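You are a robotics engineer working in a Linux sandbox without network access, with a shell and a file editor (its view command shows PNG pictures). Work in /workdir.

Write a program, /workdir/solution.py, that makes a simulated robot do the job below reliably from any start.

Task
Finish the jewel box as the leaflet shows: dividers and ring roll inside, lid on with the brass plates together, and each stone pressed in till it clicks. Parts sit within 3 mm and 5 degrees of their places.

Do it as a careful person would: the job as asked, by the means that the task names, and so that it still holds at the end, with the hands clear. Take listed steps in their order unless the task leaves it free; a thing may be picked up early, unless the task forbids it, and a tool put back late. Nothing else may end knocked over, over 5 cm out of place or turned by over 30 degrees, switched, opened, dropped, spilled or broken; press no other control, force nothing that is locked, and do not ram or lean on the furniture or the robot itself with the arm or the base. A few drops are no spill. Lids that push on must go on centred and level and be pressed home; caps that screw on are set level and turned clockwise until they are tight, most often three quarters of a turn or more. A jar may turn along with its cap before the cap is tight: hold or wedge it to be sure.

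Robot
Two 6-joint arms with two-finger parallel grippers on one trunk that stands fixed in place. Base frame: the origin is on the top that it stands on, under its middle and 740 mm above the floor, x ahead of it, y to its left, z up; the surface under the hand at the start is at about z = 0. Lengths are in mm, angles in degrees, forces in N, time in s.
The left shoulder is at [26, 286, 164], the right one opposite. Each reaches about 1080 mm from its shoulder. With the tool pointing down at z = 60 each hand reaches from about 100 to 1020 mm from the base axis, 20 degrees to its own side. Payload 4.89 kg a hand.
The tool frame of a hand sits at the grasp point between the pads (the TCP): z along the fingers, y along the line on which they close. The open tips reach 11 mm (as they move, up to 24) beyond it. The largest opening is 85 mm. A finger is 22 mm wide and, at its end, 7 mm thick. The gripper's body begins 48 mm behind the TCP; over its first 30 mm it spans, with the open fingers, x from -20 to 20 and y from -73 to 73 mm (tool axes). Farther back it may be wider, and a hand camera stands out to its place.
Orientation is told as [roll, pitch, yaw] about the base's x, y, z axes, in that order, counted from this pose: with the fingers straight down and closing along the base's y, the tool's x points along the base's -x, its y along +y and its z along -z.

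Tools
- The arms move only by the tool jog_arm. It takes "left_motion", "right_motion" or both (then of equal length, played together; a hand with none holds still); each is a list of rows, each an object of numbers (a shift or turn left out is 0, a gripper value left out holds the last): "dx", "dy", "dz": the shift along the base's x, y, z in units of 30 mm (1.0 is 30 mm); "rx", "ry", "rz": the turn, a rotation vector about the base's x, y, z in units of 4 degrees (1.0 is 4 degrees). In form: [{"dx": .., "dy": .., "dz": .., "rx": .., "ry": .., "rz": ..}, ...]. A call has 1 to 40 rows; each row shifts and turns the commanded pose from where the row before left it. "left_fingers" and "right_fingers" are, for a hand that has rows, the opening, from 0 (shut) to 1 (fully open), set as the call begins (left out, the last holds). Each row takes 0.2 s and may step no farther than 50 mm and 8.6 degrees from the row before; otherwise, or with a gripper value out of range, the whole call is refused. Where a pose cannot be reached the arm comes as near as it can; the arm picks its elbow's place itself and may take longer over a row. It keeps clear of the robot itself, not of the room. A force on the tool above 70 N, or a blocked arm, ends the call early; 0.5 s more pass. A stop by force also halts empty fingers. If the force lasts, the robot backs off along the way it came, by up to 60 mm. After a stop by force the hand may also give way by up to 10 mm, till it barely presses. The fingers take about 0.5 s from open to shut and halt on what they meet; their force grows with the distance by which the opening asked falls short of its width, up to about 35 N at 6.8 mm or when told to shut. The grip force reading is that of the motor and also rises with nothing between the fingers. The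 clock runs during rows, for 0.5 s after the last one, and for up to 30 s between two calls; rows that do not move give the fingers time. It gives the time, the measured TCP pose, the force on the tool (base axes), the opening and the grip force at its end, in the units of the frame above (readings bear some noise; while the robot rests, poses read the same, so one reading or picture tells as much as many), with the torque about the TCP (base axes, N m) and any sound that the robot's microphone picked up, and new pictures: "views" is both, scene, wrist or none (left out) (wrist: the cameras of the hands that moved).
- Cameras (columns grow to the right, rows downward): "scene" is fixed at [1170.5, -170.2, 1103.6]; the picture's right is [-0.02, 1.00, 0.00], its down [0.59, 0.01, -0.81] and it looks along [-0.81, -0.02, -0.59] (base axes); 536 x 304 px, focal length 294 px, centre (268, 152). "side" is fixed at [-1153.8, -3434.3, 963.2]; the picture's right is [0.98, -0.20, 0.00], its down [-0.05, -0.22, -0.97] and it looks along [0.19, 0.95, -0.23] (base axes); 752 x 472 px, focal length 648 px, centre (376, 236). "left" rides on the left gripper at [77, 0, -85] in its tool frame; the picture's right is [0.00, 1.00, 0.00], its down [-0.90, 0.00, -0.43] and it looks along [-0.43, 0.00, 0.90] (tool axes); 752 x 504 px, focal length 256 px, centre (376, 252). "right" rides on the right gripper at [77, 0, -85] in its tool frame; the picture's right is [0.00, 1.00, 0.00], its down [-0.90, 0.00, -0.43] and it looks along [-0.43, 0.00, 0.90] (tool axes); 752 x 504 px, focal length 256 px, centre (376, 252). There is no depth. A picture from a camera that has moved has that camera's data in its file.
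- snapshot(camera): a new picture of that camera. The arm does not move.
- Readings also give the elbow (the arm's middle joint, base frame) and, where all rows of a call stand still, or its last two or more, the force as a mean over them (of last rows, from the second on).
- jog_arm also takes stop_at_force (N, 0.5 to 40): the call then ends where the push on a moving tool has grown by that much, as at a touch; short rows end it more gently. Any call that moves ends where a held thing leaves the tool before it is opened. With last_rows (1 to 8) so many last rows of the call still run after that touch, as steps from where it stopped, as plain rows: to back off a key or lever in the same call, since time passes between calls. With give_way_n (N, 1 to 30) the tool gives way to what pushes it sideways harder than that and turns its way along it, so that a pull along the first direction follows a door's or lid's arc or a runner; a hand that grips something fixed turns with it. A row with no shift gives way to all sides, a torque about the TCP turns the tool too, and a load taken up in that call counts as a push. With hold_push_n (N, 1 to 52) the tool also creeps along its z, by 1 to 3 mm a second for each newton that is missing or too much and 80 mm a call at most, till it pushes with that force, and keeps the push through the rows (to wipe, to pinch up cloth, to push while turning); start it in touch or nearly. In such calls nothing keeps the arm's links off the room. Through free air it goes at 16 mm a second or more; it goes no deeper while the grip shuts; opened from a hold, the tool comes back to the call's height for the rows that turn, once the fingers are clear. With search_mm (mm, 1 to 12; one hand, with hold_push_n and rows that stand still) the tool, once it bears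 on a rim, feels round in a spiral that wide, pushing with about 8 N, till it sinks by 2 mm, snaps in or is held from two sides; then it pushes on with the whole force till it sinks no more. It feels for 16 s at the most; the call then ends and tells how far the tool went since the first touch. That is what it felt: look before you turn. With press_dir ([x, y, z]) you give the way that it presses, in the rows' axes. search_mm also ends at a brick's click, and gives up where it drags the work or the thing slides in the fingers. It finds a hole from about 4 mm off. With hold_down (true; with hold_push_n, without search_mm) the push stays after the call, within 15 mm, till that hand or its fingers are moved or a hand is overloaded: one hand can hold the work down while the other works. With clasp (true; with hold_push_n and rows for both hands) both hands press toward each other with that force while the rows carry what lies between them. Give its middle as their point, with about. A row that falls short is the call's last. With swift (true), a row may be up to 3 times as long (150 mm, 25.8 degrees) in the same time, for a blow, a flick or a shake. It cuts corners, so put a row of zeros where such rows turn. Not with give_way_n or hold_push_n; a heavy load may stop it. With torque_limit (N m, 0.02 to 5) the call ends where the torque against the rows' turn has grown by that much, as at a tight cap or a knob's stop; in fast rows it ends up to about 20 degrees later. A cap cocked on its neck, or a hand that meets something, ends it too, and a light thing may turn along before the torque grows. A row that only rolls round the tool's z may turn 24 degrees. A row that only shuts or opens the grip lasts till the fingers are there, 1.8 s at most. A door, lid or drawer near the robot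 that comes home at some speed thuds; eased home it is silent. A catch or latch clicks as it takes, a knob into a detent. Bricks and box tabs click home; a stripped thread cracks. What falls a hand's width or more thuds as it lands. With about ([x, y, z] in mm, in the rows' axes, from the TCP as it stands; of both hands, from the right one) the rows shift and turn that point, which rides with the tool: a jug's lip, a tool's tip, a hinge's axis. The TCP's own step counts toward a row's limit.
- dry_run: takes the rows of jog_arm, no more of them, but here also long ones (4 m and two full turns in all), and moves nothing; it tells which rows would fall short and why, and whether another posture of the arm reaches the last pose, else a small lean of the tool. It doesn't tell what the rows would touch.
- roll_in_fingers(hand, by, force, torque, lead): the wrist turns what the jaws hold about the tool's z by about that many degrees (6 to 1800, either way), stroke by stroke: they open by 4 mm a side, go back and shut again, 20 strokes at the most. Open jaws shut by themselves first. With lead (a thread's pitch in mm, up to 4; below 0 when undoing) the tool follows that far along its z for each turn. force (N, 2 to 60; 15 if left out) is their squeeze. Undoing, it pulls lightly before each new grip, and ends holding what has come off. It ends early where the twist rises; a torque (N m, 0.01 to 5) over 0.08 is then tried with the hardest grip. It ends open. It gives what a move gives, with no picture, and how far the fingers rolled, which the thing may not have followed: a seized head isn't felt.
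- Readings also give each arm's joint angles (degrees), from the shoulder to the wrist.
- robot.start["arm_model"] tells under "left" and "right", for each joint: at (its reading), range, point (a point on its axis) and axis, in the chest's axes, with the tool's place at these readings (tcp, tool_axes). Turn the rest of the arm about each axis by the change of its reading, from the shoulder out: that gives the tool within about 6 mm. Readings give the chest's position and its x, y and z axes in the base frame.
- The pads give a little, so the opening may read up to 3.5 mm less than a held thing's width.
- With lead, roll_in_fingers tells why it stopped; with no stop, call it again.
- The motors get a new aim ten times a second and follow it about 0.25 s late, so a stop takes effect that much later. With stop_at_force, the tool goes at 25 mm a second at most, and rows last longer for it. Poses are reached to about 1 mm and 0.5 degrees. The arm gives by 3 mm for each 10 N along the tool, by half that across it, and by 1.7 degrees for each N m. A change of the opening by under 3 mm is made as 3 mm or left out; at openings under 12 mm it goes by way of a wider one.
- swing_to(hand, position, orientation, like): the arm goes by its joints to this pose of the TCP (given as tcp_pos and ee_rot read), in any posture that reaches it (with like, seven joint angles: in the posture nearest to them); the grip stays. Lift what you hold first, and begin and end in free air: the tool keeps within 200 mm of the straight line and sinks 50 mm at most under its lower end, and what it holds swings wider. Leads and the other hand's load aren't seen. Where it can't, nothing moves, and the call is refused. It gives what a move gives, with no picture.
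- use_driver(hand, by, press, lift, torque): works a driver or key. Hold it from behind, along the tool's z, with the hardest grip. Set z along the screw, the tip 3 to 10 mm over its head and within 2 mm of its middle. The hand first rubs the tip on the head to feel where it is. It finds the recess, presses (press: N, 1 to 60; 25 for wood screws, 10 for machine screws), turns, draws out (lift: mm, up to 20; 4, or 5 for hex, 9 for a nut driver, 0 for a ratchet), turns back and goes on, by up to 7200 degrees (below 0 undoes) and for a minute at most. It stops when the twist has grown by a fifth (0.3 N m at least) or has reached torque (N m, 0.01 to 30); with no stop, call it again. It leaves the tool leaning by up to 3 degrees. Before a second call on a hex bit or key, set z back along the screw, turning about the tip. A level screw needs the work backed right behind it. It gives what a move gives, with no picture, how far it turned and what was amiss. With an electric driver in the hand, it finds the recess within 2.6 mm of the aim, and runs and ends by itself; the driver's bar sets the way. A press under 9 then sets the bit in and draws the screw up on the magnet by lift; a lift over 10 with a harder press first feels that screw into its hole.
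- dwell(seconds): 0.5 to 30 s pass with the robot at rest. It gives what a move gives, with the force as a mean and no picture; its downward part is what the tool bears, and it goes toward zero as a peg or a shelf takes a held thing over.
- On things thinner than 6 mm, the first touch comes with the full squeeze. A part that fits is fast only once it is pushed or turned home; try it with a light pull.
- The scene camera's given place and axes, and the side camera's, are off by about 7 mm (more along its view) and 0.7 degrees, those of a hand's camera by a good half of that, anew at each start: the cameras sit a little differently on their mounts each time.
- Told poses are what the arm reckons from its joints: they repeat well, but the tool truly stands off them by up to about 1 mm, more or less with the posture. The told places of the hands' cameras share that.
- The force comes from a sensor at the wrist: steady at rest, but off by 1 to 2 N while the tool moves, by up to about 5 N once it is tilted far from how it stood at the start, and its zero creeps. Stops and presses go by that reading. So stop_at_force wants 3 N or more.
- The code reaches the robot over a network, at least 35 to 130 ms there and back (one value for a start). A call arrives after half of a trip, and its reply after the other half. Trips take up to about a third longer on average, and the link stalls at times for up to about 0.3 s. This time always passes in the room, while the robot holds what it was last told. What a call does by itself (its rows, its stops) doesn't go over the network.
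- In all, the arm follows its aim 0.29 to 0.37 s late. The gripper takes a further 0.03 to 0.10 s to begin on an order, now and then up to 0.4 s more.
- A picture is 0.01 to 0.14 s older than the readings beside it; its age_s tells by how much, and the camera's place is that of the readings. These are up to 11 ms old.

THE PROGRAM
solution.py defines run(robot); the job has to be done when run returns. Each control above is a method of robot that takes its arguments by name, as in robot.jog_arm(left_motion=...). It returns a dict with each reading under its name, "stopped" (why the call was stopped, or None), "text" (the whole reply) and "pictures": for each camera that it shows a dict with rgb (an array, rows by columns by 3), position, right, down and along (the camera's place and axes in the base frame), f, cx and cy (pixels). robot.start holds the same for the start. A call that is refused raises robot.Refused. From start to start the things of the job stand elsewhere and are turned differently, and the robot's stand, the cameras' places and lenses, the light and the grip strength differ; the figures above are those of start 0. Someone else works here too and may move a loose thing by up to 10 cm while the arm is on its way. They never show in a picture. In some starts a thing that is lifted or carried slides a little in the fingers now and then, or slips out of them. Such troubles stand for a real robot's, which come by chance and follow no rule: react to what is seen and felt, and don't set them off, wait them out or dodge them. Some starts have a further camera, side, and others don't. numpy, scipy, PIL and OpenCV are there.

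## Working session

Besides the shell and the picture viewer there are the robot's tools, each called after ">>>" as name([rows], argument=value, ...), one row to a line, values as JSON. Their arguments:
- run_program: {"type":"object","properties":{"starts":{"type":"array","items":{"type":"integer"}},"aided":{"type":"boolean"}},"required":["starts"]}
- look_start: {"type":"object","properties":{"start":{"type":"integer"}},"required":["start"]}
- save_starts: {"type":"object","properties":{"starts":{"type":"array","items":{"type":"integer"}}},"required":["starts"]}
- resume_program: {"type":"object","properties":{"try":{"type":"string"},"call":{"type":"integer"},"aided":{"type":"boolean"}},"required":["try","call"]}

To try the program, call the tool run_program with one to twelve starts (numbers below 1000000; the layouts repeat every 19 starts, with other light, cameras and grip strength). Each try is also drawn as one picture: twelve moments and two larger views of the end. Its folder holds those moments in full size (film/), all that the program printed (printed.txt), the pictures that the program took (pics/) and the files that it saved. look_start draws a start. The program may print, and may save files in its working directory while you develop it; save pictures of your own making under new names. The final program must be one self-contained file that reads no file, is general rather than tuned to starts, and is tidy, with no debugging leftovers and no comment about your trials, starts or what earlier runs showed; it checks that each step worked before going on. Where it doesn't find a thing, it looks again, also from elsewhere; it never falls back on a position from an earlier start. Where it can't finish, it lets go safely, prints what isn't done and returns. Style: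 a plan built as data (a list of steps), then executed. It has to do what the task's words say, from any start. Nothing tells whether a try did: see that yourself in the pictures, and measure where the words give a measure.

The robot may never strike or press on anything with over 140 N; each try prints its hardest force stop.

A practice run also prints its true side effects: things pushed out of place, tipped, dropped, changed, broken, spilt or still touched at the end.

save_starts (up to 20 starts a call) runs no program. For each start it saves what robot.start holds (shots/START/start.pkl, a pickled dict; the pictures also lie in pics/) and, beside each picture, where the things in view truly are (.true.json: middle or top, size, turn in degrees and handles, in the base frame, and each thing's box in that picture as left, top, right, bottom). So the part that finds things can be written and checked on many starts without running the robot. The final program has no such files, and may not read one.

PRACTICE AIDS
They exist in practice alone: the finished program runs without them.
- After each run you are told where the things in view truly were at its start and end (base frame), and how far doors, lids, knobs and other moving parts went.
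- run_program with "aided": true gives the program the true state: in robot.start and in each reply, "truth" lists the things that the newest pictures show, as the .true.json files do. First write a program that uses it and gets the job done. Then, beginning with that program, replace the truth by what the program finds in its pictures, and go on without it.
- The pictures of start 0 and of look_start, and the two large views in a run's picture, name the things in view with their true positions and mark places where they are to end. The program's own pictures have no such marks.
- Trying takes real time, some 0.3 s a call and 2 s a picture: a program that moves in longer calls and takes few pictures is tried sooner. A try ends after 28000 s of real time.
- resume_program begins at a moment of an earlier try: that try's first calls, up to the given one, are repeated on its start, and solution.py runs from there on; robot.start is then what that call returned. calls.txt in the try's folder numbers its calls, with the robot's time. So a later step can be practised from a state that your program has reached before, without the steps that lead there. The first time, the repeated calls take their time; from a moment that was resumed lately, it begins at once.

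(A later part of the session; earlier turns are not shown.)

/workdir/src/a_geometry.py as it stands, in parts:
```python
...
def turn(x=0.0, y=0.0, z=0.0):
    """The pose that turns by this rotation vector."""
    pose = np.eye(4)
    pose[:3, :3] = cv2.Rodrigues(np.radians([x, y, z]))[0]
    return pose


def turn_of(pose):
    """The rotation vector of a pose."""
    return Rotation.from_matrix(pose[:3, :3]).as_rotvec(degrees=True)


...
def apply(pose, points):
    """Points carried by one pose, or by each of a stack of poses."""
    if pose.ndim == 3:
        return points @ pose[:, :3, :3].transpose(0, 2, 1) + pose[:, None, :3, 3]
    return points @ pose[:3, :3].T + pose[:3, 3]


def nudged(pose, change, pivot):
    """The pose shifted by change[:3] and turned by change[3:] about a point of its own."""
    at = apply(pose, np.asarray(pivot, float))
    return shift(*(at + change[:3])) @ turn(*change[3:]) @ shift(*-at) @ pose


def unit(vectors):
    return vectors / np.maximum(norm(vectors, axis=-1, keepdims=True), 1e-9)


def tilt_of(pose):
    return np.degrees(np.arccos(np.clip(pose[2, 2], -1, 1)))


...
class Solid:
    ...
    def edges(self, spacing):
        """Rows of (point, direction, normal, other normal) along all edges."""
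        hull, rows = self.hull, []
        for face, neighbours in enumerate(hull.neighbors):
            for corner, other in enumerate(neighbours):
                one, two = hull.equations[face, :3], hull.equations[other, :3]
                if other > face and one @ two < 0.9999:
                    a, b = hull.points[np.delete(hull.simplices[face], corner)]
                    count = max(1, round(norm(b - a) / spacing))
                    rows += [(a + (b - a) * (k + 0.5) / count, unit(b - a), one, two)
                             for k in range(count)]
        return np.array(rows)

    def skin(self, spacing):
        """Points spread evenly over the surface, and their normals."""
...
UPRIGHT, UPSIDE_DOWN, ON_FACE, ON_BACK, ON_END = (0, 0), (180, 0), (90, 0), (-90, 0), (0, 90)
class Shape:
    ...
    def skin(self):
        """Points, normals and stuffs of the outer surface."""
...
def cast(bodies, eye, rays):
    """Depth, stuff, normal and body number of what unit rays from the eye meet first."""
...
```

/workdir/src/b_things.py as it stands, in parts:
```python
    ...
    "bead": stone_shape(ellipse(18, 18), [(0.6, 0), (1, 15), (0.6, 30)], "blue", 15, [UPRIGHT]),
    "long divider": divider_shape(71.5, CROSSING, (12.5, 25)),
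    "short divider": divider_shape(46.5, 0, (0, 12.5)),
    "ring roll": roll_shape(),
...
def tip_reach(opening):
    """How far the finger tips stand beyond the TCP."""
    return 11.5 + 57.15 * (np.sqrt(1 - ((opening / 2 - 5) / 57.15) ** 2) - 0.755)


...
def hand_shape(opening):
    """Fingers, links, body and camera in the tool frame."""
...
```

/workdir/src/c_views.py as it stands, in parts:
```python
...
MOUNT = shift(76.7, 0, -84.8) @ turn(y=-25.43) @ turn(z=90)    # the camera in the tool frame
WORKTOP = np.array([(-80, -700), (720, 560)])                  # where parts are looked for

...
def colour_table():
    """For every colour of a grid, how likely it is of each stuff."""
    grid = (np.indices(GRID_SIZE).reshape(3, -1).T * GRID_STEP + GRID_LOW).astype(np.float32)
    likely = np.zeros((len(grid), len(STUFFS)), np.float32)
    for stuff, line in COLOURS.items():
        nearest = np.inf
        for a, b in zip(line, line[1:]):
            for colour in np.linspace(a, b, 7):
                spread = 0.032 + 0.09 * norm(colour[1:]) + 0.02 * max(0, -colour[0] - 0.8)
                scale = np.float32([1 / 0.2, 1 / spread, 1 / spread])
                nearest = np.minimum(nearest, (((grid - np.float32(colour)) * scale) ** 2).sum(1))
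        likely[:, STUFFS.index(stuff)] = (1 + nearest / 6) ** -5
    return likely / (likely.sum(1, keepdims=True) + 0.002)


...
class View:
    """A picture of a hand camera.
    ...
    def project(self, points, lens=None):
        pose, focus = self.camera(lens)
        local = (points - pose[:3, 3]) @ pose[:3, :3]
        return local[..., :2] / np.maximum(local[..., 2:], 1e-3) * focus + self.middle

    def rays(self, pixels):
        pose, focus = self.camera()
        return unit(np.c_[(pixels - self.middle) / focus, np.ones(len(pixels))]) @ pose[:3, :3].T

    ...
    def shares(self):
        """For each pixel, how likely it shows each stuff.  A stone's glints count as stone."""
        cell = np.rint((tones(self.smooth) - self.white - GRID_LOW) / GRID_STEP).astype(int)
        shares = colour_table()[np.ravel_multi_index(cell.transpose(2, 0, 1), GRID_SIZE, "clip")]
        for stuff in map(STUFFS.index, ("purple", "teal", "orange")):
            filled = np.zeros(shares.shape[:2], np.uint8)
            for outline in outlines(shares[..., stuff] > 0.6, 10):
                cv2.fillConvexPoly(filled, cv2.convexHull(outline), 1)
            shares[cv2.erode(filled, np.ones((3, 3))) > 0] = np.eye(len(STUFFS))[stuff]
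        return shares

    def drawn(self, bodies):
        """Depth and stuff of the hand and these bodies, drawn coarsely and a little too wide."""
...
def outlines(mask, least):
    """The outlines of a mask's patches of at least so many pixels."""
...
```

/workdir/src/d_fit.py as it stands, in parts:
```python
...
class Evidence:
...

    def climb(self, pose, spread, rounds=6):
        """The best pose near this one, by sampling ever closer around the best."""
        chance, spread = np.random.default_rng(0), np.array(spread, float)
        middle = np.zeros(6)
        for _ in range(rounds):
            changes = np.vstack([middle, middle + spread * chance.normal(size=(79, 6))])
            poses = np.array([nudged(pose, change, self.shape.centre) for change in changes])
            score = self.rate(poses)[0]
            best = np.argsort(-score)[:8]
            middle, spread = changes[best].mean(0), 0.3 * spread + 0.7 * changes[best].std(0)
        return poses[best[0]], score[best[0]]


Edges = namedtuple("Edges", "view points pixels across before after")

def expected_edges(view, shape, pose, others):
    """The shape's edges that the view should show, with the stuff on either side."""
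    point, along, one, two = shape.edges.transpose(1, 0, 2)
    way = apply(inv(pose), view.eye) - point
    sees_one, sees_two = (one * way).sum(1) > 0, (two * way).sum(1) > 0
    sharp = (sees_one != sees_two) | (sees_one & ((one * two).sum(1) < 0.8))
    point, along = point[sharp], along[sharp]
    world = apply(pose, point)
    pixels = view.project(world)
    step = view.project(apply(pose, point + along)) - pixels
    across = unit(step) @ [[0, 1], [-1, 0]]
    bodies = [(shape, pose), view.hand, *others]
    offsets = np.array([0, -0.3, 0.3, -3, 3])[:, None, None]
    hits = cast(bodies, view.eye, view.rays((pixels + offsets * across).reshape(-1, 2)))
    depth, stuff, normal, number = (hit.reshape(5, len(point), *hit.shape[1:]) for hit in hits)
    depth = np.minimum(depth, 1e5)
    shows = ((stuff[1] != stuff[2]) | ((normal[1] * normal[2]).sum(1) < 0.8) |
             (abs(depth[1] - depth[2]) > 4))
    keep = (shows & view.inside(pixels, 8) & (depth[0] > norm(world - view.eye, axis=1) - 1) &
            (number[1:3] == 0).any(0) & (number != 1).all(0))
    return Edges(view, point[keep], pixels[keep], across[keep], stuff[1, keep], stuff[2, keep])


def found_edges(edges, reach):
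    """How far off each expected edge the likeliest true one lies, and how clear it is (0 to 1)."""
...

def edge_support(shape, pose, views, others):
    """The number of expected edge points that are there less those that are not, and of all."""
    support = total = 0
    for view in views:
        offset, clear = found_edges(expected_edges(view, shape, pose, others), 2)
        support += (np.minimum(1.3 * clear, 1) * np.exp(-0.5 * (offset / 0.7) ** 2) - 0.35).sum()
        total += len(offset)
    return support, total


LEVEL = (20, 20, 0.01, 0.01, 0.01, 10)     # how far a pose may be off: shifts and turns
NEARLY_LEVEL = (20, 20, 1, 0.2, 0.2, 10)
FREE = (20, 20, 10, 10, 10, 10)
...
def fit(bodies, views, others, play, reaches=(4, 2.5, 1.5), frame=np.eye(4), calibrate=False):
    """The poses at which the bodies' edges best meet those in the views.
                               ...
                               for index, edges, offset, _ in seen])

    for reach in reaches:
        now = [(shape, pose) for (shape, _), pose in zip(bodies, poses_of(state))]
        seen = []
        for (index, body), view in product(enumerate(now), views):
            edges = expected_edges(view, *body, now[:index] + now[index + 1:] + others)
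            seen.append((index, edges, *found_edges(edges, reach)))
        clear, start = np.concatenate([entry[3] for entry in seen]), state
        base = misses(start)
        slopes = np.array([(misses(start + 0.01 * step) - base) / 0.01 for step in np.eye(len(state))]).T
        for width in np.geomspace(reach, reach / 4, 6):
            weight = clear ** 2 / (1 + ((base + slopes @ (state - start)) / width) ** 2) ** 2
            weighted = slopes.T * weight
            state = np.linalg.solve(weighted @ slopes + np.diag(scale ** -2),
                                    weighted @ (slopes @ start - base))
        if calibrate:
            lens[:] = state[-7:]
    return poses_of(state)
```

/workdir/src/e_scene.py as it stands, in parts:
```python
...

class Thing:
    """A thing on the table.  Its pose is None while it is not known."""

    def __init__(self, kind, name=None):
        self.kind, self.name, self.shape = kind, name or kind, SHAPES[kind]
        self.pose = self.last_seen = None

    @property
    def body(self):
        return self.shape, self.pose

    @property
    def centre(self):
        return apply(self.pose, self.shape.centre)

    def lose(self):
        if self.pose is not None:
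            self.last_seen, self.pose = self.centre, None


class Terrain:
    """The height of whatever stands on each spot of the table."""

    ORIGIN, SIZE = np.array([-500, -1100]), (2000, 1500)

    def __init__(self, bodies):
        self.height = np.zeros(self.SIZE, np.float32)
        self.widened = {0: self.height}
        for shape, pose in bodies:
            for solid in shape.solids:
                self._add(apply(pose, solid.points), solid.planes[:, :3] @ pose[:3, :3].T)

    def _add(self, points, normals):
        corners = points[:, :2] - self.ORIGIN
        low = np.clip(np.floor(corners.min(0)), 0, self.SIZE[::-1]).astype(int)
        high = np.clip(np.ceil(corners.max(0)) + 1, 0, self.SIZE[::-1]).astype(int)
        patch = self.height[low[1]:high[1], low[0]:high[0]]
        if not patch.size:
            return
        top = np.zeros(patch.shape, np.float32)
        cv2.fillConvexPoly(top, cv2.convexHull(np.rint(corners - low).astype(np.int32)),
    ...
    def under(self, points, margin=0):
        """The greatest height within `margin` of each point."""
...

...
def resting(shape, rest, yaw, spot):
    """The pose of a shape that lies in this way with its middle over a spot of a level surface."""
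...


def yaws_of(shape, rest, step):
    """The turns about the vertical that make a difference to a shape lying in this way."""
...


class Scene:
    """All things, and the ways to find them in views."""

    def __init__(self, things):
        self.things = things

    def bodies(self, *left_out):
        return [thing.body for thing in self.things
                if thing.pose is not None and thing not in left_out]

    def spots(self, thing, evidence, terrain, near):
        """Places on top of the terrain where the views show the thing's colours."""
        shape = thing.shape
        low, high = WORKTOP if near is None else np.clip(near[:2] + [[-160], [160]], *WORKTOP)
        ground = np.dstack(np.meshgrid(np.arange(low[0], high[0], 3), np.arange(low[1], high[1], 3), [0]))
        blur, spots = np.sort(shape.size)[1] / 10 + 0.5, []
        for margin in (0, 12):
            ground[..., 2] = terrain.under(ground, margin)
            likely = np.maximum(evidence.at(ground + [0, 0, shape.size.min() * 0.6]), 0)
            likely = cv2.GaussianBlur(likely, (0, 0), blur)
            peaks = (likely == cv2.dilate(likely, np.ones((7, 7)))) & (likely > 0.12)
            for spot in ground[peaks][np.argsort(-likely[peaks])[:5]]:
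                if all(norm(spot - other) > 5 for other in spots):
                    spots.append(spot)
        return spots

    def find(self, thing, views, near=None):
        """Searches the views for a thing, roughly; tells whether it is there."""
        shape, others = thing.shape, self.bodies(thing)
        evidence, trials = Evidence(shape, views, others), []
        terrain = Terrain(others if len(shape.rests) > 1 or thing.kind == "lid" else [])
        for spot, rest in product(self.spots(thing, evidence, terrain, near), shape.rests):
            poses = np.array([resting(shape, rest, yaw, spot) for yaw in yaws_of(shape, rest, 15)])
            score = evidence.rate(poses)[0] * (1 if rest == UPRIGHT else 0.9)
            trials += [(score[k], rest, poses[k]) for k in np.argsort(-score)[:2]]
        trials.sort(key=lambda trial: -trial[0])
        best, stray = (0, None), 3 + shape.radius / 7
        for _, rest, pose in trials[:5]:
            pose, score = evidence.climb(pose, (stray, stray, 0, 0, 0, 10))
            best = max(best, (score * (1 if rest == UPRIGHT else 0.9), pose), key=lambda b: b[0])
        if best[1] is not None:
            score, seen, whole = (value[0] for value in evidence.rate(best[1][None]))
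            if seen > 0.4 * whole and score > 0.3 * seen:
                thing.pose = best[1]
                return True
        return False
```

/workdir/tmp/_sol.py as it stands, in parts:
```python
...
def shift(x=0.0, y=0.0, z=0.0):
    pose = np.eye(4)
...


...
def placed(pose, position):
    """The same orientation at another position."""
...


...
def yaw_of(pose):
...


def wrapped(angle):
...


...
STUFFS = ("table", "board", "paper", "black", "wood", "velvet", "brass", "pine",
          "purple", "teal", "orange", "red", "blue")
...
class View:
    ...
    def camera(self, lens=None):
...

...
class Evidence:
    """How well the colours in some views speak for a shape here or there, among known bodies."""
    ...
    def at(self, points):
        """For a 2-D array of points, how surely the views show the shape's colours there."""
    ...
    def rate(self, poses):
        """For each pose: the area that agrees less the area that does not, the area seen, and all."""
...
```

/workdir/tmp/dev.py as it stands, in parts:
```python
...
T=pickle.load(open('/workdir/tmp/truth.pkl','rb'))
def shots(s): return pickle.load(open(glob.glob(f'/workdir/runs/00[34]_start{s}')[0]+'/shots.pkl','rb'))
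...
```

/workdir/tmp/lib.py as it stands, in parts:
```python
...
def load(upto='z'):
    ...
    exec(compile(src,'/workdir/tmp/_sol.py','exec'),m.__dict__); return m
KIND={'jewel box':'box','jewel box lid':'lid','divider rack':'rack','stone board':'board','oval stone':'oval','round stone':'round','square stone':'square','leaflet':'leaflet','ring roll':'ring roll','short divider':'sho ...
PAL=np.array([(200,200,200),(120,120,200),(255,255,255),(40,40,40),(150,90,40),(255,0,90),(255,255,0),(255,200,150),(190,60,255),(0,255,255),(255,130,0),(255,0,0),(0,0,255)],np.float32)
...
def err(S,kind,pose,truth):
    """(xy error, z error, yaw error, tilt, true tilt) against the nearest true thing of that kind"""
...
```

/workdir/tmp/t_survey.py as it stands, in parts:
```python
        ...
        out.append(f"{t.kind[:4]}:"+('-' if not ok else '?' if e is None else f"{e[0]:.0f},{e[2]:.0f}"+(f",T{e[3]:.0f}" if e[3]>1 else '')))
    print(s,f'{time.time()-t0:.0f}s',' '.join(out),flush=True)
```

```bash
cd /workdir/src; python - <<'E'
s=open('e_scene.py').read()
a=s.index('        blur, spots = np.sort'); b=s.index('    def find(')
s=s[:a]+'''        width, spots = np.sort(shape.size)[1], []
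        for margin in (0, 12):
            ground[..., 2] = terrain.under(ground, margin)
            likely = np.maximum(evidence.at(ground + [0, 0, shape.size.min() * 0.6]), 0)
            likely = cv2.GaussianBlur(likely, (0, 0), width / 12 + 0.5)
            for _ in range(int(6 + shape.radius / 10)):
                row, column = np.unravel_index(likely.argmax(), likely.shape)
                spot = ground[row, column].copy()
                if likely[row, column] > 0.12 and all(norm(spot - other) > 5 for other in spots):
                    spots.append(spot)
                cv2.circle(likely, (int(column), int(row)), int(2 + width / 14), 0, -1)
        return spots

'''+s[b:]
s=s.replace('''(stray, stray, 0, 0, 0, 10))''','''(stray, stray, 0, 0, 0, 10), 8)''')
open('e_scene.py','w').write(s)
s=open('c_views.py').read()
s=s.replace('''A stone's glints count as stone."""''','''

        A stone's glints count as stone, and what is printed on paper as paper too.
        """''').replace('each stuff.  \n','each stuff.\n')
s=s.replace('''        return shares

''','''        paper = STUFFS.index("paper")
        sheets = cv2.morphologyEx(np.uint8(shares[..., paper] > 0.5), cv2.MORPH_OPEN, np.ones((3, 3)))
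        shares[..., paper] = np.maximum(
            shares[..., paper], cv2.drawContours(0 * sheets, outlines(sheets, 2000), -1, 1, -1))
        return shares

''')
open('c_views.py','w').write(s)
E
cd ../tmp; cat > t_leaf.py <<'E'
from lib import *
S=load('e'); globals().update({k:v for k,v in S.__dict__.items() if k[0]!='_'})
ims=[]
for s in range(19):
    L={h:np.zeros(7) for h in('left','right')}
    V=[View(x['pic'],L[x['hand']],85) for x in shots(s)]
    th=[Thing(k) for k in('leaflet','leaflet')]
    sc=Scene(th); out=[]; t0=time.time()
    for t in th:
        ok=sc.find(t,V)
        if ok:
            e=err(S,t.kind,t.pose,T[s]); sco=Evidence(t.shape,V,sc.bodies(t)).rate(t.pose[None])
            out.append(f"{t.pose[:2,3].round()} {yaw_of(t.pose):.0f} e{e[0]:.0f},{e[2]:.0f} q{sco[0][0]/sco[1][0]:.2f} s{sco[1][0]/sco[2][0]:.2f}")
    print(s,f'{time.time()-t0:.0f}s',' | '.join(out),flush=True)
E
python t_leaf.py
```

```text
0 3s [611.  -1.] -87 e1,1 q0.86 s3.71 | [ 685. -691.] -170 e695,-82 q0.65 s2.43
1 2s [603. -73.] -88 e5,-0 q0.89 s3.93 | [ 678. -778.] 179 e706,-93 q0.79 s2.16
2 1s [615. -43.] -89 e3,-0 q0.85 s3.74 | [ 701. -733.] -175 e698,-86 q0.77 s2.17
3 2s [608. -26.] -83 e7,4 q0.90 s3.83 | [ 703. -776.] 177 e751,-96 q0.83 s2.10
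4 2s [601. 191.] -89 e6,-0 q0.92 s3.83 | [ 677. -637.] -141 e834,-52 q0.72 s2.56
5 2s [614.  82.] -88 e4,2 q0.84 s3.71 | [ 630. -717.] -94 e797,-4 q0.87 s2.95
6 2s [610. 162.] -88 e5,1 q0.83 s3.69 | [ 626. -711.] -94 e869,-5 q0.88 s3.00
7 1s [613. -23.] -88 e5,2 q0.66 s3.75 | [ 704. -733.] 177 e718,-93 q0.71 s2.20
8 1s [604.  35.] -89 e4,2 q0.81 s3.75 | [ 679. -679.] -175 e718,-84 q0.76 s2.49
9 2s [618.  27.] -91 e3,-1 q0.91 s3.67 | [ 682. -668.] -139 e701,-49 q0.63 s2.42
10 2s [614. -62.] -88 e4,-0 q0.94 s3.80 | [ 689. -730.] 175 e670,-97 q0.76 s2.28
11 2s [570. 132.] -90 e4,0 q0.88 s4.14 | [ 579. -660.] -92 e32,-2 q0.83 s3.62
12 2s [619.  35.] -89 e5,1 q0.90 s3.67 | [ 654. -368.] 72 e400,162 q0.53 s2.48
13 1s [506. 111.] -89 e5,-1 q0.85 s4.52 | [ 604. -629.] -178 e141,-88 q0.81 s3.09
14 2s [611.  21.] -88 e2,2 q0.91 s3.69 | [ 688. -687.] -168 e711,-78 q0.70 s2.40
15 2s [617.  34.] -90 e4,0 q0.88 s3.68 | [ 676. -670.] -177 e703,-87 q0.68 s2.59
16 2s [568. -87.] -89 e5,-0 q0.90 s4.24 | [ 664. -723.] 180 e639,-91 q0.78 s2.41
17 2s [611.  53.] -88 e2,1 q0.86 s3.67 | [ 676. -656.] -131 e713,-42 q0.58 s2.50
18 2s [611. -79.] -89 e1,0 q0.92 s3.82 | [ 713. -766.] -166 e694,-77 q0.71 s1.98
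```

```bash
cd /workdir/src; python - <<'E'
s=open('a_geometry.py').read()
s=s.replace('"""Rows of (point, direction, normal, other normal) along all edges."""','"""Short pieces of all edges: rows of (middle, extent, normal, other normal)."""').replace("unit(b - a), one, two)","(b - a) / count, one, two)")
open('a_geometry.py','w').write(s)
s=open('d_fit.py').read()
s=s.replace('"view points pixels across before after"','"view points pixels across length before after"')
s=s.replace("across[keep], stuff[1, keep], stuff[2, keep])","across[keep], norm(step[keep], axis=1),\n                 stuff[1, keep], stuff[2, keep])")
a=s.index('def edge_support'); b=s.index('LEVEL = ')
s=s[:a]+'''def edge_support(shape, pose, views, others):
    """The length of expected edge that is there less the length that is not, and all of it."""
    support = total = 0
    for view in views:
        edges = expected_edges(view, shape, pose, others)
        offset, clear = found_edges(edges, 2)
        support += (np.minimum(1.3 * clear, 1) * np.exp(-0.5 * (offset / 0.7) ** 2) - 0.35) @ edges.length
        total += edges.length.sum()
    return support, total


'''+s[b:]
s=s.replace('''    def climb(''','''    def agreement(self, pose):
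        """Like rate, but for one pose and pixel by pixel: agreeing less other pixels, and all."""
        score = area = 0
        for view, depth, gains in self.maps:
            corners = view.project(apply(pose, self.shape.points))
            step = 1 + int(self.shape.radius / 45)
            low, high = np.clip([corners.min(0) // step * step, corners.max(0)], 0, view.size - 1)
            pixels = np.mgrid[int(low[0]):int(high[0]):step, int(low[1]):int(high[1]):step]
            column, row = pixels.reshape(2, -1)
            own, stuffs, _, _ = cast([(self.shape, pose)], view.eye, view.rays(np.c_[column, row]))
            seen = own < depth[row, column] + 6
            area += seen.sum() * step ** 2
            score += sum(gain[row, column] @ (seen & (stuffs == stuff))
                         for stuff, gain in gains.items()) * step ** 2
        return score, area

    def climb(''')
s=s.replace('''        clear, start = np.concatenate([entry[3] for entry in seen]), state
''','''        trust = np.concatenate([clear ** 2 * edges.length / 3 for _, edges, _, clear in seen])
        start = state
''').replace("weight = clear ** 2 / (1 +","weight = trust / (1 +")
open('d_fit.py','w').write(s)

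s=open('c_views.py').read()
s=s.replace('(-80, -700), (720, 560)','(-80, -620), (720, 560)')
open('c_views.py','w').write(s)

s=open('e_scene.py').read()
s=s.replace("def spots(self, thing, evidence, terrain, near):","def spots(self, thing, evidence, terrain, near, reach):").replace("[[-160], [160]]","[[-reach], [reach]]")
s=s.replace("def find(self, thing, views, near=None):","def find(self, thing, views, near=None, reach=170):").replace("evidence, terrain, near), shape","evidence, terrain, near, reach), shape")
s+='''
    def settle(self, thing, views):
        """Fits a roughly known thing in every way it may lie and keeps the best.

        Gives how well that fits (0 to 1) and its lead over any other way of lying.
        """
        shape, others = thing.shape, self.bodies(thing)
        evidence, terrain, trials = Evidence(shape, views, others), Terrain(others), []
        loose = len(shape.rests) > 1 or thing.kind == "lid"
        middle = thing.centre
        for rest in shape.rests:
            level = min(terrain.under(middle), middle[2]) if loose else 0
            poses = np.array([resting(shape, rest, yaw, (*middle[:2], level))
                              for yaw in yaws_of(shape, rest, 10)])
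            pose = poses[evidence.rate(poses)[0].argmax()]
            pose, _ = evidence.climb(pose, (3, 3, 0, 0, 0, 5), 4)
            starts = [pose]
            if len(shape.spins) == 1 or rest not in (UPRIGHT, UPSIDE_DOWN):
                starts.append(nudged(pose, [0, 0, 0, 0, 0, 180], shape.centre))
            for pose in starts:
                ways = [(0, fit([(shape, pose)], views, others, NEARLY_LEVEL)[0])]
                if loose and np.ptp(terrain.under(apply(pose, shape.skin[0]), 2)) > 2:
                    pose, _ = evidence.climb(pose, (3, 3, 2 + shape.radius / 8, 12, 12, 5), 8)
                    ways.append((0.02, fit([(shape, pose)], views, others, FREE)[0]))
                for handicap, pose in ways:
                    colour, area = evidence.agreement(pose)
                    merit = colour + 3 * edge_support(shape, pose, views, others)[0]
                    trials.append((merit - handicap * area, colour, area, pose))
        trials.sort(key=lambda trial: -trial[0])
        merit, colour, area, thing.pose = trials[0]
        rivals = [trial[0] for trial in trials if mismatch(shape, trial[3], thing.pose)[1] > 40]
        return colour / max(area, 1), merit - max(rivals, default=-np.inf)
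'''
s=s.replace('''class Scene:''','''def mismatch(shape, pose, target):
    """The distance and the angle between two poses of a shape, its symmetry allowed for."""
    angle = min(norm(turn_of(pose @ turn(z=spin) @ inv(target))) for spin in shape.spins)
    if len(shape.spins) > 4:
        angle = tilt_of(inv(target) @ pose)
    return norm(apply(pose, shape.centre) - apply(target, shape.centre)), angle


class Scene:''')
open('e_scene.py','w').write(s)
E
cd ../tmp; cat > t_survey.py <<'E'
from lib import *
S=load('e'); globals().update({k:v for k,v in S.__dict__.items() if k[0]!='_'})
for s in map(int,sys.argv[1:]):
    L={h:np.zeros(7) for h in('left','right')}
    V=[View(x['pic'],L[x['hand']],85) for x in shots(s)]
    th=[Thing(k) for k in('leaflet','box','lid','board','rack','ring roll','oval','oval','round','round','square','square')]
    sc=Scene(th); out=[]; t0=time.time()
    for t in th:
        t1=time.time(); ok=sc.find(t,V)
        if t.kind=='lid':
            for h in L:
                th[1].pose,t.pose=fit([th[1].body,t.body],[v for v in V if v.lens is L[h]],sc.bodies(th[1],t),(5,5,.01,.01,.01,3),(8,5,3,2),calibrate=True)
    for t in th[1:]:
        if t.pose is None: out.append(t.kind+':-'); continue
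        q,m=sc.settle(t,V); e=err(S,t.kind,t.pose,T[s])
        out.append(f"{t.kind[:3]}:{e[0]:.0f},{e[2]:.0f}"+(f",T{e[3]:.0f}/{e[4]}" if e[3]>1 or e[4] else '')+f"({q:.1f},{m:.0f})")
    print(s,f'{time.time()-t0:.0f}s',' '.join(out),flush=True)
E
export OMP_NUM_THREADS=1; python t_survey.py 0 1 3 4 6 & python t_survey.py 10 13 14 16 17; wait
```

```text
0 13s box:4,0(0.8,1127) lid:5,0(0.6,2676) boa:6,0(0.7,inf) rac:4,0(0.9,inf) rin:4,-0(0.5,173) ova:5,-3(0.8,53) ova:5,-4(0.8,76) rou:6,0,T159/25(0.9,4) rou:5,0(0.9,34) squ:4,-0(0.4,187) squ:4,2(0.6,45)
10 13s box:4,-0(0.8,262) lid:3,0(0.7,3797) boa:3,-0(0.6,inf) rac:2,1(0.9,inf) rin:4,0(0.6,923) ova:2,3,T180/13(0.8,8) ova:2,-0,T180/0(0.9,169) rou:4,0,T160/24(0.9,12) rou:3,0,T180/0(0.8,29) squ:3,-40,T90/0(0.7,20) squ:3,-6,T90/0(0.6,19)
1 12s box:4,-0(0.8,1413) lid:4,-0(0.6,2804) boa:4,1(0.7,inf) rac:3,1(0.9,inf) rin:2,0(0.7,803) ova:3,-2(0.9,236) ova:3,-0(0.9,105) rou:3,0(0.9,104) rou:3,0,T180/0(0.7,19) squ:3,-1(0.6,75) squ:3,1,T180/180(0.6,281)
13 12s box:2,-0(0.8,68) lid:1,0(0.6,4805) boa:1,1(0.6,inf) rac:2,-0(0.9,inf) rin:2,1(0.7,438) ova:2,-5,T180/0(0.8,106) ova:7,-90,T90/0(0.5,10) rou:1,0,T171/0(0.9,93) rou:0,0(0.8,55) squ:1,3(0.7,8) squ:0,-23(0.5,6)
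3 12s box:2,0(0.8,96) lid:2,-1(0.6,3054) boa:1,0(0.7,inf) rac:2,-0(0.9,inf) rin:1,-1(0.7,108) ova:1,-3,T180/0(0.8,149) ova:2,-6,T180/0(0.9,51) rou:2,0(0.8,99) rou:3,0,T180/0(0.9,73) squ:2,0(0.6,121) squ:2,-0(0.5,134)
14 12s box:2,-0(0.8,81) lid:1,0(0.6,3106) boa:2,0(0.7,inf) rac:2,-0(0.9,inf) rin:1,0(0.6,574) ova:4,3,T162/20(0.9,154) ova:3,-1(0.8,81) rou:3,0(0.9,35) rou:3,0(0.9,94) squ:1,3(0.5,220) squ:2,-0(0.6,100)
4 12s box:2,-179(0.8,31) lid:3,-0(0.6,1855) boa:3,0(0.6,inf) rac:2,1(0.8,inf) rin:4,0(0.5,30) ova:3,-5(0.8,35) ova:3,-2,T180/0(0.9,5) rou:3,0,T180/0(0.7,63) rou:2,0,T180/0(0.9,109) squ:2,5(0.4,162) squ:2,1,T180/0(0.6,73)
16 12s box:1,0(0.8,217) lid:2,0(0.6,3069) boa:2,1(0.7,inf) rac:2,-0(0.9,inf) rin:2,0(0.7,580) ova:2,0(0.9,147) ova:3,8(0.7,37) rou:2,0(0.8,240) rou:2,0(0.8,191) squ:1,2(0.5,357) squ:4,-15,T90/0(0.8,5)
6 12s box:1,-0(0.8,333) lid:1,-1(0.6,2885) boa:1,0(0.6,inf) rac:1,-1(0.9,inf) rin:1,-0(0.6,814) ova:3,-6,T173/0(0.9,0) ova:1,-4,T180/0(0.8,50) rou:2,0,T180/0(0.8,92) rou:1,0,T180/0(0.8,116) squ:2,2(0.5,132) squ:3,2,T180/0(0.7,50)
17 11s box:2,-0(0.8,538) lid:3,0(0.7,2628) boa:2,0(0.7,inf) rac:1,0(0.9,inf) rin:1,0(0.6,346) ova:3,-5(0.8,362) ova:3,4(0.9,469) rou:1,0(0.9,337) rou:3,0(0.9,330) squ:2,-1(0.6,262) squ:2,1(0.5,403)
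```

```bash
cd /workdir/src; cat > f_arm.py <<'E'


# ---------------------------------------------------------------- the arms

DOWN = np.diag([-1.0, 1, -1, 1])     # the tool pointing down, closing along y
HIGH = 340                           # a TCP height that clears everything on the table
Posture = namedtuple("Posture", "fine radius spin joints")


class Trouble(Exception):
    """Something did not go as planned: look again and retry."""


class Dropped(Trouble):
    """The part is no longer between the fingers."""


@lru_cache(None)
def outline_points(shape):
    return np.vstack([shape.edges[::2, 0], shape.skin[0], shape.points])


def between(start, goal, share, extra_turn=0):
    """Tool poses at these shares of the straight way: yaw and lean change evenly."""
    def split(pose):
        x, y, z, w = Rotation.from_matrix((pose @ DOWN)[:3, :3]).as_quat()
        yaw = np.degrees(2 * np.arctan2(z, w))
        return yaw, turn_of(turn(z=-yaw) @ pose @ DOWN)

    (yaw, lean), (last_yaw, last_lean) = split(start), split(goal)
    swing = wrapped(last_yaw - yaw) + extra_turn
    return np.array([shift(*(start[:3, 3] + s * (goal - start)[:3, 3])) @ turn(z=yaw + s * swing) @
                     turn(*(lean + s * (last_lean - lean))) @ DOWN for s in share])


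def steps_of(path):
    """The shifts and rotation vectors from each pose of a path to the next."""
    turns = path[1:, :3, :3] @ path[:-1, :3, :3].transpose(0, 2, 1)
    return np.diff(path[:, :3, 3], axis=0), Rotation.from_matrix(turns).as_rotvec(degrees=True)


def paced(path, stride, twist):
    """The same way in even steps of at most `stride` mm and `twist` degrees, eased at the ends."""
    shifts, turns = steps_of(path)
    clock = np.r_[0, np.cumsum(np.maximum(norm(shifts, axis=1) / stride,
                                          norm(turns, axis=1) / twist) + 1e-9)]
    sizes = np.r_[0.4, np.ones(int(np.ceil(max(clock[-1] - 0.8, 0)))), 0.4]
    poses = [path[0]]
    for moment in np.cumsum(sizes) / sizes.sum() * clock[-1]:
        k = min(np.searchsorted(clock, moment), len(clock) - 1) - 1
        share = (moment - clock[k]) / (clock[k + 1] - clock[k])
        poses.append(placed(turn(*(share * turns[k])) @ path[k], path[k, :3, 3] + share * shifts[k]))
    return np.array(poses)


def rows_of(path):
    return [dict(zip(("dx", "dy", "dz", "rx", "ry", "rz"), map(float, np.r_[way / 30, twist / 4])))
            for way, twist in zip(*steps_of(path))]


class Arm:
    """One arm with its hand and camera."""

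    def __init__(self, robot, side):
        self.robot, self.side, self.sign = robot, side, 1 if side == "left" else -1
        self.base = np.array(robot.start["arm_model"][side]["point"][0])
        self.lens, self.calibrated, self.parked = np.zeros(7), False, False
        self.load = self.hold = None      # the thing in the fingers and its pose in the tool frame
        self.heard = ""
        self.read(robot.start)

    def read(self, reply):
        self.pose = shift(*reply[self.side + "_tcp_pos"])
        self.pose[:3, :3] = Rotation.from_euler("xyz", reply[self.side + "_ee_rot"], True).as_matrix()
        self.pose = self.pose @ DOWN
        self.opening = float(np.clip(reply[self.side + "_width"], 0, 85))
        self.force = np.array(reply[self.side + "_wrist_force"])
        self.heard += str(reply.get("heard", ""))
        if self.load:
            self.load.pose = self.pose @ self.hold

    def posture(self, poses):
        """Whether the arm can take these tool poses, and where its wrist and forearm then are."""
        along, across = poses[:, :3, 2], -poses[:, :3, 0]
        wrist = poses[:, :3, 3] - 242 * along
        x, y, _ = (wrist - self.base).T
        radius = np.minimum(np.hypot(x, y), norm((poses[:, :3, 3] - self.base)[:, :2], axis=1))
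        heading = np.arctan2(y, x) + self.sign * np.arcsin(np.minimum(134 / np.hypot(x, y), 1))
        ahead = np.c_[np.cos(heading), np.sin(heading), 0 * x]
        left = np.cross([0, 0, 1], ahead)
        axis = unit(np.cross(along, left))
        knuckle = wrist - 100 * axis
        out, up = ((knuckle - self.base) * ahead).sum(1), knuckle[:, 2] - 164
        bend = np.arccos(np.clip((out ** 2 + up ** 2 - 425 ** 2 - 392 ** 2) / (2 * 425 * 392), -1, 1))
        rise = np.arctan2(up, out) + np.arctan2(392 * np.sin(bend), 425 + 392 * np.cos(bend))
        spin = np.degrees(np.arctan2((np.cross(across, axis) * along).sum(1), (axis * across).sum(1)))
        fine = ((radius > 200) & (bend > 0.25) & (bend < 2.8) & (abs(spin) < 172) &
                (abs((along * left).sum(1)) < 0.9))
        elbow = self.base + [0, 0, 164] + 425 * (ahead * np.cos(rise)[:, None] +
                                                 np.outer(np.sin(rise), [0, 0, 1]))
        forearm = knuckle + 127 * self.sign * left
        joints = [wrist + 50 * along, wrist, wrist - 45 * along, knuckle, (knuckle + forearm) / 2]
        joints += [forearm + share * (elbow - forearm) for share in (0, 0.2, 0.4, 0.6)]
        return Posture(fine, radius, spin, np.stack(joints, 1))

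    def links_gap(self, posture, terrain):
        return terrain.gap(posture.joints, 45) - 45

    def route(self, goal, terrain, start=None, opening=None, load=None, floor=0):
        """A clear path to a tool pose, or None.  A load is carried low, just over what it passes."""
        start = self.pose if start is None else start
        points = outline_points(hand_shape(round(self.opening if opening is None else opening)))
        if load is not None:
            points = np.vstack([points, load])
        way = (goal - start)[:3, 3] * [1, 1, 0]
        share = np.linspace(0, 1, 14 + int(norm(way) / 14))
        best, margin = (np.inf, None), 22 if load is None else 15
        for extra_turn in (0, 360, -360):
            straight = between(start, goal, share, extra_turn)
            if load is not None:
                straight[1:-1, 2, 3] = min(start[2, 3], goal[2, 3])
            for bulge in (0, 0.2, -0.2, 0.45, -0.45):
                path = straight.copy()
                path[:, :3, 3] += np.outer(bulge * np.sin(np.pi * share), np.cross([0, 0, 1], way))
                posture = self.posture(path)
                if not posture.fine[1:].all() or abs(np.diff(posture.spin)).max() > 90:
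                    continue
                gap = np.minimum(terrain.gap(apply(path, points), 14), self.links_gap(posture, terrain))
                need = path[:, 2, 3] + np.maximum(margin - gap, 0)
                need[1:-1] = np.maximum(need[1:-1], floor)
                shifts, turns = steps_of(path)
                run = np.r_[0, np.cumsum(norm(shifts[:, :2], axis=1) + 1.5 * norm(turns, axis=1))]
                path[:, 2, 3] = (need - np.maximum(abs(run[:, None] - run) - 15, 0)).max(1)
                cost = run[-1] + 4 * path[:, 2, 3].mean() + 3 * np.maximum(250 - posture.radius, 0).max()
                if cost < best[0] and need.max() < 480 and self.posture(path).fine[1:].all():
                    best = cost, np.array([start, *path, goal])
        return best[1]

    def reaches(self, path):
        """Asks the robot whether it can follow a path that begins at the tool."""
        coarse = path[np.unique(np.linspace(0, len(path) - 1, 40).round().astype(int))]
        try:
            reply = self.robot.dry_run(**{self.side + "_motion": rows_of(coarse)})
        except self.robot.Refused:
            return False
        return "fall short" not in reply["text"]

    def jog(self, rows, fingers=None, **options):
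        """Runs rows; tells whether they were stopped early."""
        if fingers is not None:
            options[self.side + "_fingers"] = float(np.clip(fingers / 85, 0, 1))
        width = self.opening
        for first in range(0, len(rows), 40):
            reply = self.robot.jog_arm(**{self.side + "_motion": rows[first:first + 40]}, **options)
            self.read(reply)
            if self.load and fingers is None and (self.opening < 0.5 * width or
                                                  "left the tool" in (reply["stopped"] or "")):
                raise Dropped(f"the {self.load.name} slipped out of the fingers")
            if reply["stopped"]:
                return True
        return False

    def follow(self, path, stride=None, fingers=None):
        """Moves along a path through free air."""
        stride = stride or (26 if self.load else 45)
        rows = rows_of(paced(np.array(path), stride, 6 if self.load else 8))
        if self.jog(rows + [{"dx": 0.0}], fingers):
            raise Trouble("the hand was stopped on its way")
        if norm((self.pose - path[-1])[:3, 3]) > 5 or norm(turn_of(self.pose @ inv(path[-1]))) > 3:
            raise Trouble("the arm fell short")

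    def go(self, goal, stride=None, fingers=None):
        self.follow([self.pose, goal], stride, fingers)

    def aim(self, goal):
        """Goes to a pose close by and trims what is left over."""
        for _ in range(3):
            if norm((self.pose - goal)[:3, 3]) < 0.25 and norm(turn_of(self.pose @ inv(goal))) < 0.15:
                break
            self.go(goal, 15)

    def feel(self, goal, force, stride=4):
        """Moves straight to a pose but stops at a touch; tells whether it touched."""
        rows = rows_of(paced(np.array([self.pose, goal]), stride, 2))
        return self.jog(rows, stop_at_force=force)

    def set_fingers(self, opening):
        self.jog([{"dx": 0.0}] * 3, opening)

    def release(self, opening):
        self.load = None
        self.set_fingers(opening)

    def swing(self, heading):
        """Rises and swings round the arm's own base, high over the table."""
        top = placed(self.pose, [*self.pose[:2, 3], max(HIGH, self.pose[2, 3])])
        x, y, _ = top[:3, 3] - self.base
        first, radius = np.degrees(np.arctan2(y, x)), np.hypot(x, y)
        spin = self.posture(top[None]).spin[0]
        share = np.linspace(0, 1, 30)
        level = between(turn(z=-first) @ top, DOWN, share)
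        if abs(spin + wrapped(-yaw_of(level[0] @ DOWN))) > 90:
            level = between(turn(z=-first) @ top, DOWN, share, -360 * np.sign(spin))
        self.follow([self.pose] + [
            shift(*self.base) @ turn(z=first + s * (heading - first)) @
            placed(pose, [radius + min(2 * s, 1) * (450 - radius), 0, top[2, 3] + s * (HIGH - top[2, 3])])
            for s, pose in zip(share, level)])

    def look(self):
        return View(self.robot.snapshot(camera=self.side)["pictures"][self.side], self.lens, self.opening)
E
cat > g_grips.py <<'E'


# ---------------------------------------------------------------- ways to hold a part

Grip = namedtuple("Grip", "tool width cost")      # the tool's pose in the part's frame
Move = namedtuple("Move", "cost grip opening goal final")
Hold = namedtuple("Hold", "widths tips offsets leans")

# For seating a part: the width across each direction of closing, the finger tips' height over
# the part's foot, and how far off its middle and how leaning the fingers may be.
HOLDS = {
    "short divider": Hold({0: 6}, 11, (0, 20, -20), (0, 20, -20)),
    "long divider": Hold({0: 6}, 11, (0, 15, 35, -45), (0, 20, -20)),
    "ring roll": Hold({0: 36}, 10, (0,), (0,)),
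    "lid": Hold({yaw: 20 for yaw in range(0, 180, 15)}, 25.5, (0,), (0, 15, -15)),
    "oval": Hold({0: 22, 90: 32}, 5.8, (0,), (0,)),
    "round": Hold({yaw: 21 for yaw in range(0, 180, 15)}, 5.8, (0,), (0,)),
    "square": Hold({0: 19, 90: 19}, 5.8, (0,), (0,)),
}


@lru_cache(None)
def seating_grips(kind):
    hold, grips = HOLDS[kind], []
    for (yaw, width), side, offset, lean in product(hold.widths.items(), (0, 180), hold.offsets,
                                                    hold.leans):
        slant = np.radians(lean)
        tips = shift(offset - 9 * np.tan(slant), 0, hold.tips + 11 * abs(np.sin(slant)))
        tool = turn(z=yaw) @ tips @ turn(y=lean) @ turn(z=side) @ DOWN @ shift(z=-tip_reach(width))
        grips.append(Grip(tool, width, abs(offset) / 2 + abs(lean) + 3 * (width - min(hold.widths.values()))))
    return grips


def shifting_grips(shape, pose, rest):
    """Grips by which a part can be taken as it lies and be set down in another way."""
    cloud = np.vstack([solid.skin(max(0.7, shape.radius / 30))[0] for solid in shape.solids])
    ups = pose[2, :3], turn(*rest)[2, :3]
    closings = [turn(z=yaw) for yaw in range(0, 360, 15 if len(shape.spins) > 4 else 90)]
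    grips = []
    for closing in closings + [turn(x=90), turn(x=-90)] * int(shape.radius > 40):
        across = cloud @ closing[:3, 1]
        width = np.ptp(across)
        if width > 81 or abs(ups[0] @ closing[:3, 1]) > 0.45 or abs(ups[1] @ closing[:3, 1]) > 0.1:
            continue
        faces = cloud[across > across.max() - 0.8], cloud[across < across.min() + 0.8]
        for lean in range(0, 360, 15):
            frame = shift(*shape.centre) @ closing @ turn(y=lean) @ DOWN
            tilts = np.degrees(np.arccos([-up @ frame[:3, 2] for up in ups]).real)
            if tilts.max() > 56:
                continue
            pads, best = [apply(inv(frame), face) for face in faces], (0, None)
            for offset in (0, 3, -3, 6, -6) + (25, -25) * int(shape.radius > 40):
                corners = apply(frame, np.array(list(product((offset - 11, offset + 11),
                                                             (-width / 2 - 9, width / 2 + 9), [0]))))
                depth = min(12, *(((corners @ up).min() - (cloud @ up).min() - clear) / -(up @ frame[:3, 2])
                                  for up, clear in zip(ups, (1.5, -1.5 if rest == UPRIGHT else 0.5))))
                covered = min(((abs(pad[:, 0] - offset) < 11) & (pad[:, 2] < depth)).mean() for pad in pads)
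                covered = min(1, covered * max(1, np.ptp(pads[0][:, 0]) / 22)) - abs(offset) / 150
                if covered > best[0]:
                    best = covered, frame @ shift(offset, 0, depth - tip_reach(width))
            if best[0] > 0.25:
                grips.append(Grip(best[1], width, 60 * (1 - best[0]) + tilts.sum() / 3 + width / 4))
    return grips


def strain(arm, tools, opening, terrain):
    """The cost of these tool poses: endless where they cannot be taken, high where it is tight."""
    posture = arm.posture(tools)
    points = apply(tools, outline_points(hand_shape(round(opening))))
    cost = np.maximum(260 - posture.radius, 0) / 2 + np.maximum(abs(posture.spin) - 60, 0) / 12
    for margin, price in ((1, np.inf), (4, 25), (9, 10), (16, 4)):
        cost = cost + np.where(terrain.gap(points, margin) < 0, price, 0)
    fine = (posture.fine & arm.posture(tools @ shift(z=-60)).fine &
            (arm.links_gap(posture, terrain) > 5))
    return np.where(fine, cost, np.inf)


def pick_options(arm, pose, grips, terrain):
    """(cost, grip, opening) for the grips by which the arm can take a part, cheapest first."""
    options = []
    for width in {round(grip.width) for grip in grips}:
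        some = [grip for grip in grips if round(grip.width) == width]
        tools = np.array([pose @ grip.tool for grip in some])
        wide, narrow = min(width + 18, 85), min(width + 8, 85)
        costs = strain(arm, tools, wide, terrain), strain(arm, tools, narrow, terrain) + 20
        options += [(min(a, b) + grip.cost, grip, wide if a <= b else narrow)
                    for a, b, grip in zip(*costs, some) if min(a, b) < np.inf]
    return sorted(options, key=lambda option: option[0])


def release_pose(kind, seat, grip, terrain):
    """Where the tool lets go: at the seat, or just above it if the fingers do not fit beside it."""
    tool = seat @ grip.tool
    if kind != "ring roll":
        return tool
    fingers = apply(tool, outline_points(hand_shape(round(grip.width + 8))))
    return shift(z=1.5 - terrain.gap(fingers, 2)) @ tool


def seating_moves(arm, part, seat, terrain):
    """Moves that take the part straight to its seat."""
    moves = []
    for (cost, grip, opening), spin in product(pick_options(arm, part.pose, seating_grips(part.kind),
                                                            terrain), part.shape.spins):
        moves.append(Move(cost, grip, opening, seat @ turn(z=spin), True))
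    costs = np.full(len(moves), np.inf)
    for width in {move.grip.width for move in moves}:
        some = [k for k, move in enumerate(moves) if move.grip.width == width]
        tools = np.array([release_pose(part.kind, moves[k].goal, moves[k].grip, terrain) for k in some])
        picks = np.array([part.pose @ moves[k].grip.tool for k in some])
        costs[some] = (strain(arm, tools, width + 8, terrain) +
                       abs(arm.posture(tools).spin - arm.posture(picks).spin) / 20)
    return [move._replace(cost=move.cost + cost) for move, cost in zip(moves, costs) if cost < np.inf]


def free_spots(part, arms, terrain):
    """Bare places near the part that both arms reach."""
    spots = np.array(list(product(range(150, 560, 20), range(-320, 330, 20), [0])), float)
    room = sum(terrain.under(spots, int(part.shape.radius) + margin) > 0 for margin in (25, 45, 65))
    cost = norm(spots - part.centre, axis=1) + np.choose(room, [0, 100, 300, np.inf])
    for arm in arms:
        cost[norm(spots - arm.base, axis=1) < 290] = np.inf
    chosen = []
    while len(chosen) < 5 and cost.min() < np.inf:
        chosen.append(spots[cost.argmin()])
        cost[norm(spots - chosen[-1], axis=1) < 60] = np.inf
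    return chosen


def shifting_moves(arm, part, spots, terrain):
    """Moves that set the part down on a bare spot, as nearly upright as one grip can turn it."""
    shape, moves = part.shape, []
    if part.kind == "lid":
        ways = [(UPRIGHT, seating_grips("lid"))]
    else:
        ways = [(rest, shifting_grips(shape, part.pose, rest))
                for rest in shape.rests if rest != UPSIDE_DOWN]
    for rest, grips in ways:
        goals = np.array([resting(shape, rest, yaw, spot) for spot in spots for yaw in range(0, 360, 30)])
        detour = np.repeat(np.arange(len(spots)) * 5, 12) + 150 * (rest != UPRIGHT)
        for cost, grip, opening in pick_options(arm, part.pose, grips, terrain)[:16] if spots else ():
            tools = goals @ grip.tool
            spin = arm.posture((part.pose @ grip.tool)[None]).spin
            costs = strain(arm, tools, opening, terrain) + detour + abs(arm.posture(tools).spin - spin) / 20
            moves += [Move(cost + costs[k], grip, opening, goals[k], False)
                      for k in np.argsort(costs)[:2] if costs[k] < np.inf]
    return moves
E
python - <<'E'
s=open('e_scene.py').read()
a=s.index('class Thing:'); b=s.index('class Terrain:')
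s=s[:a]+'''class Thing:
    """A thing on the table.  Its pose is None while unknown; one that rides on a base moves with it."""

    def __init__(self, kind):
        self.kind, self.name, self.shape = kind, kind + " stone" * (kind in CUPS), SHAPES[kind]
        self.base = self.own_pose = self.last_seen = None

    @property
    def pose(self):
        if self.base is None:
            return self.own_pose
        return None if self.base.pose is None else self.base.pose @ self.own_pose

    @pose.setter
    def pose(self, pose):
        self.own_pose = pose if self.base is None else inv(self.base.pose) @ pose

    @property
    def body(self):
        return self.shape, self.pose

    @property
    def centre(self):
        return apply(self.pose, self.shape.centre)

    @property
    def root(self):
        return self if self.base is None else self.base.root

    def ride_on(self, base):
        pose, self.base = self.pose, base
        self.pose = pose

    def lose(self):
        if self.pose is not None:
            self.last_seen = self.centre
        self.base = self.own_pose = None


'''+s[b:]
open('e_scene.py','w').write(s)
E
```

```text
(no output)
```

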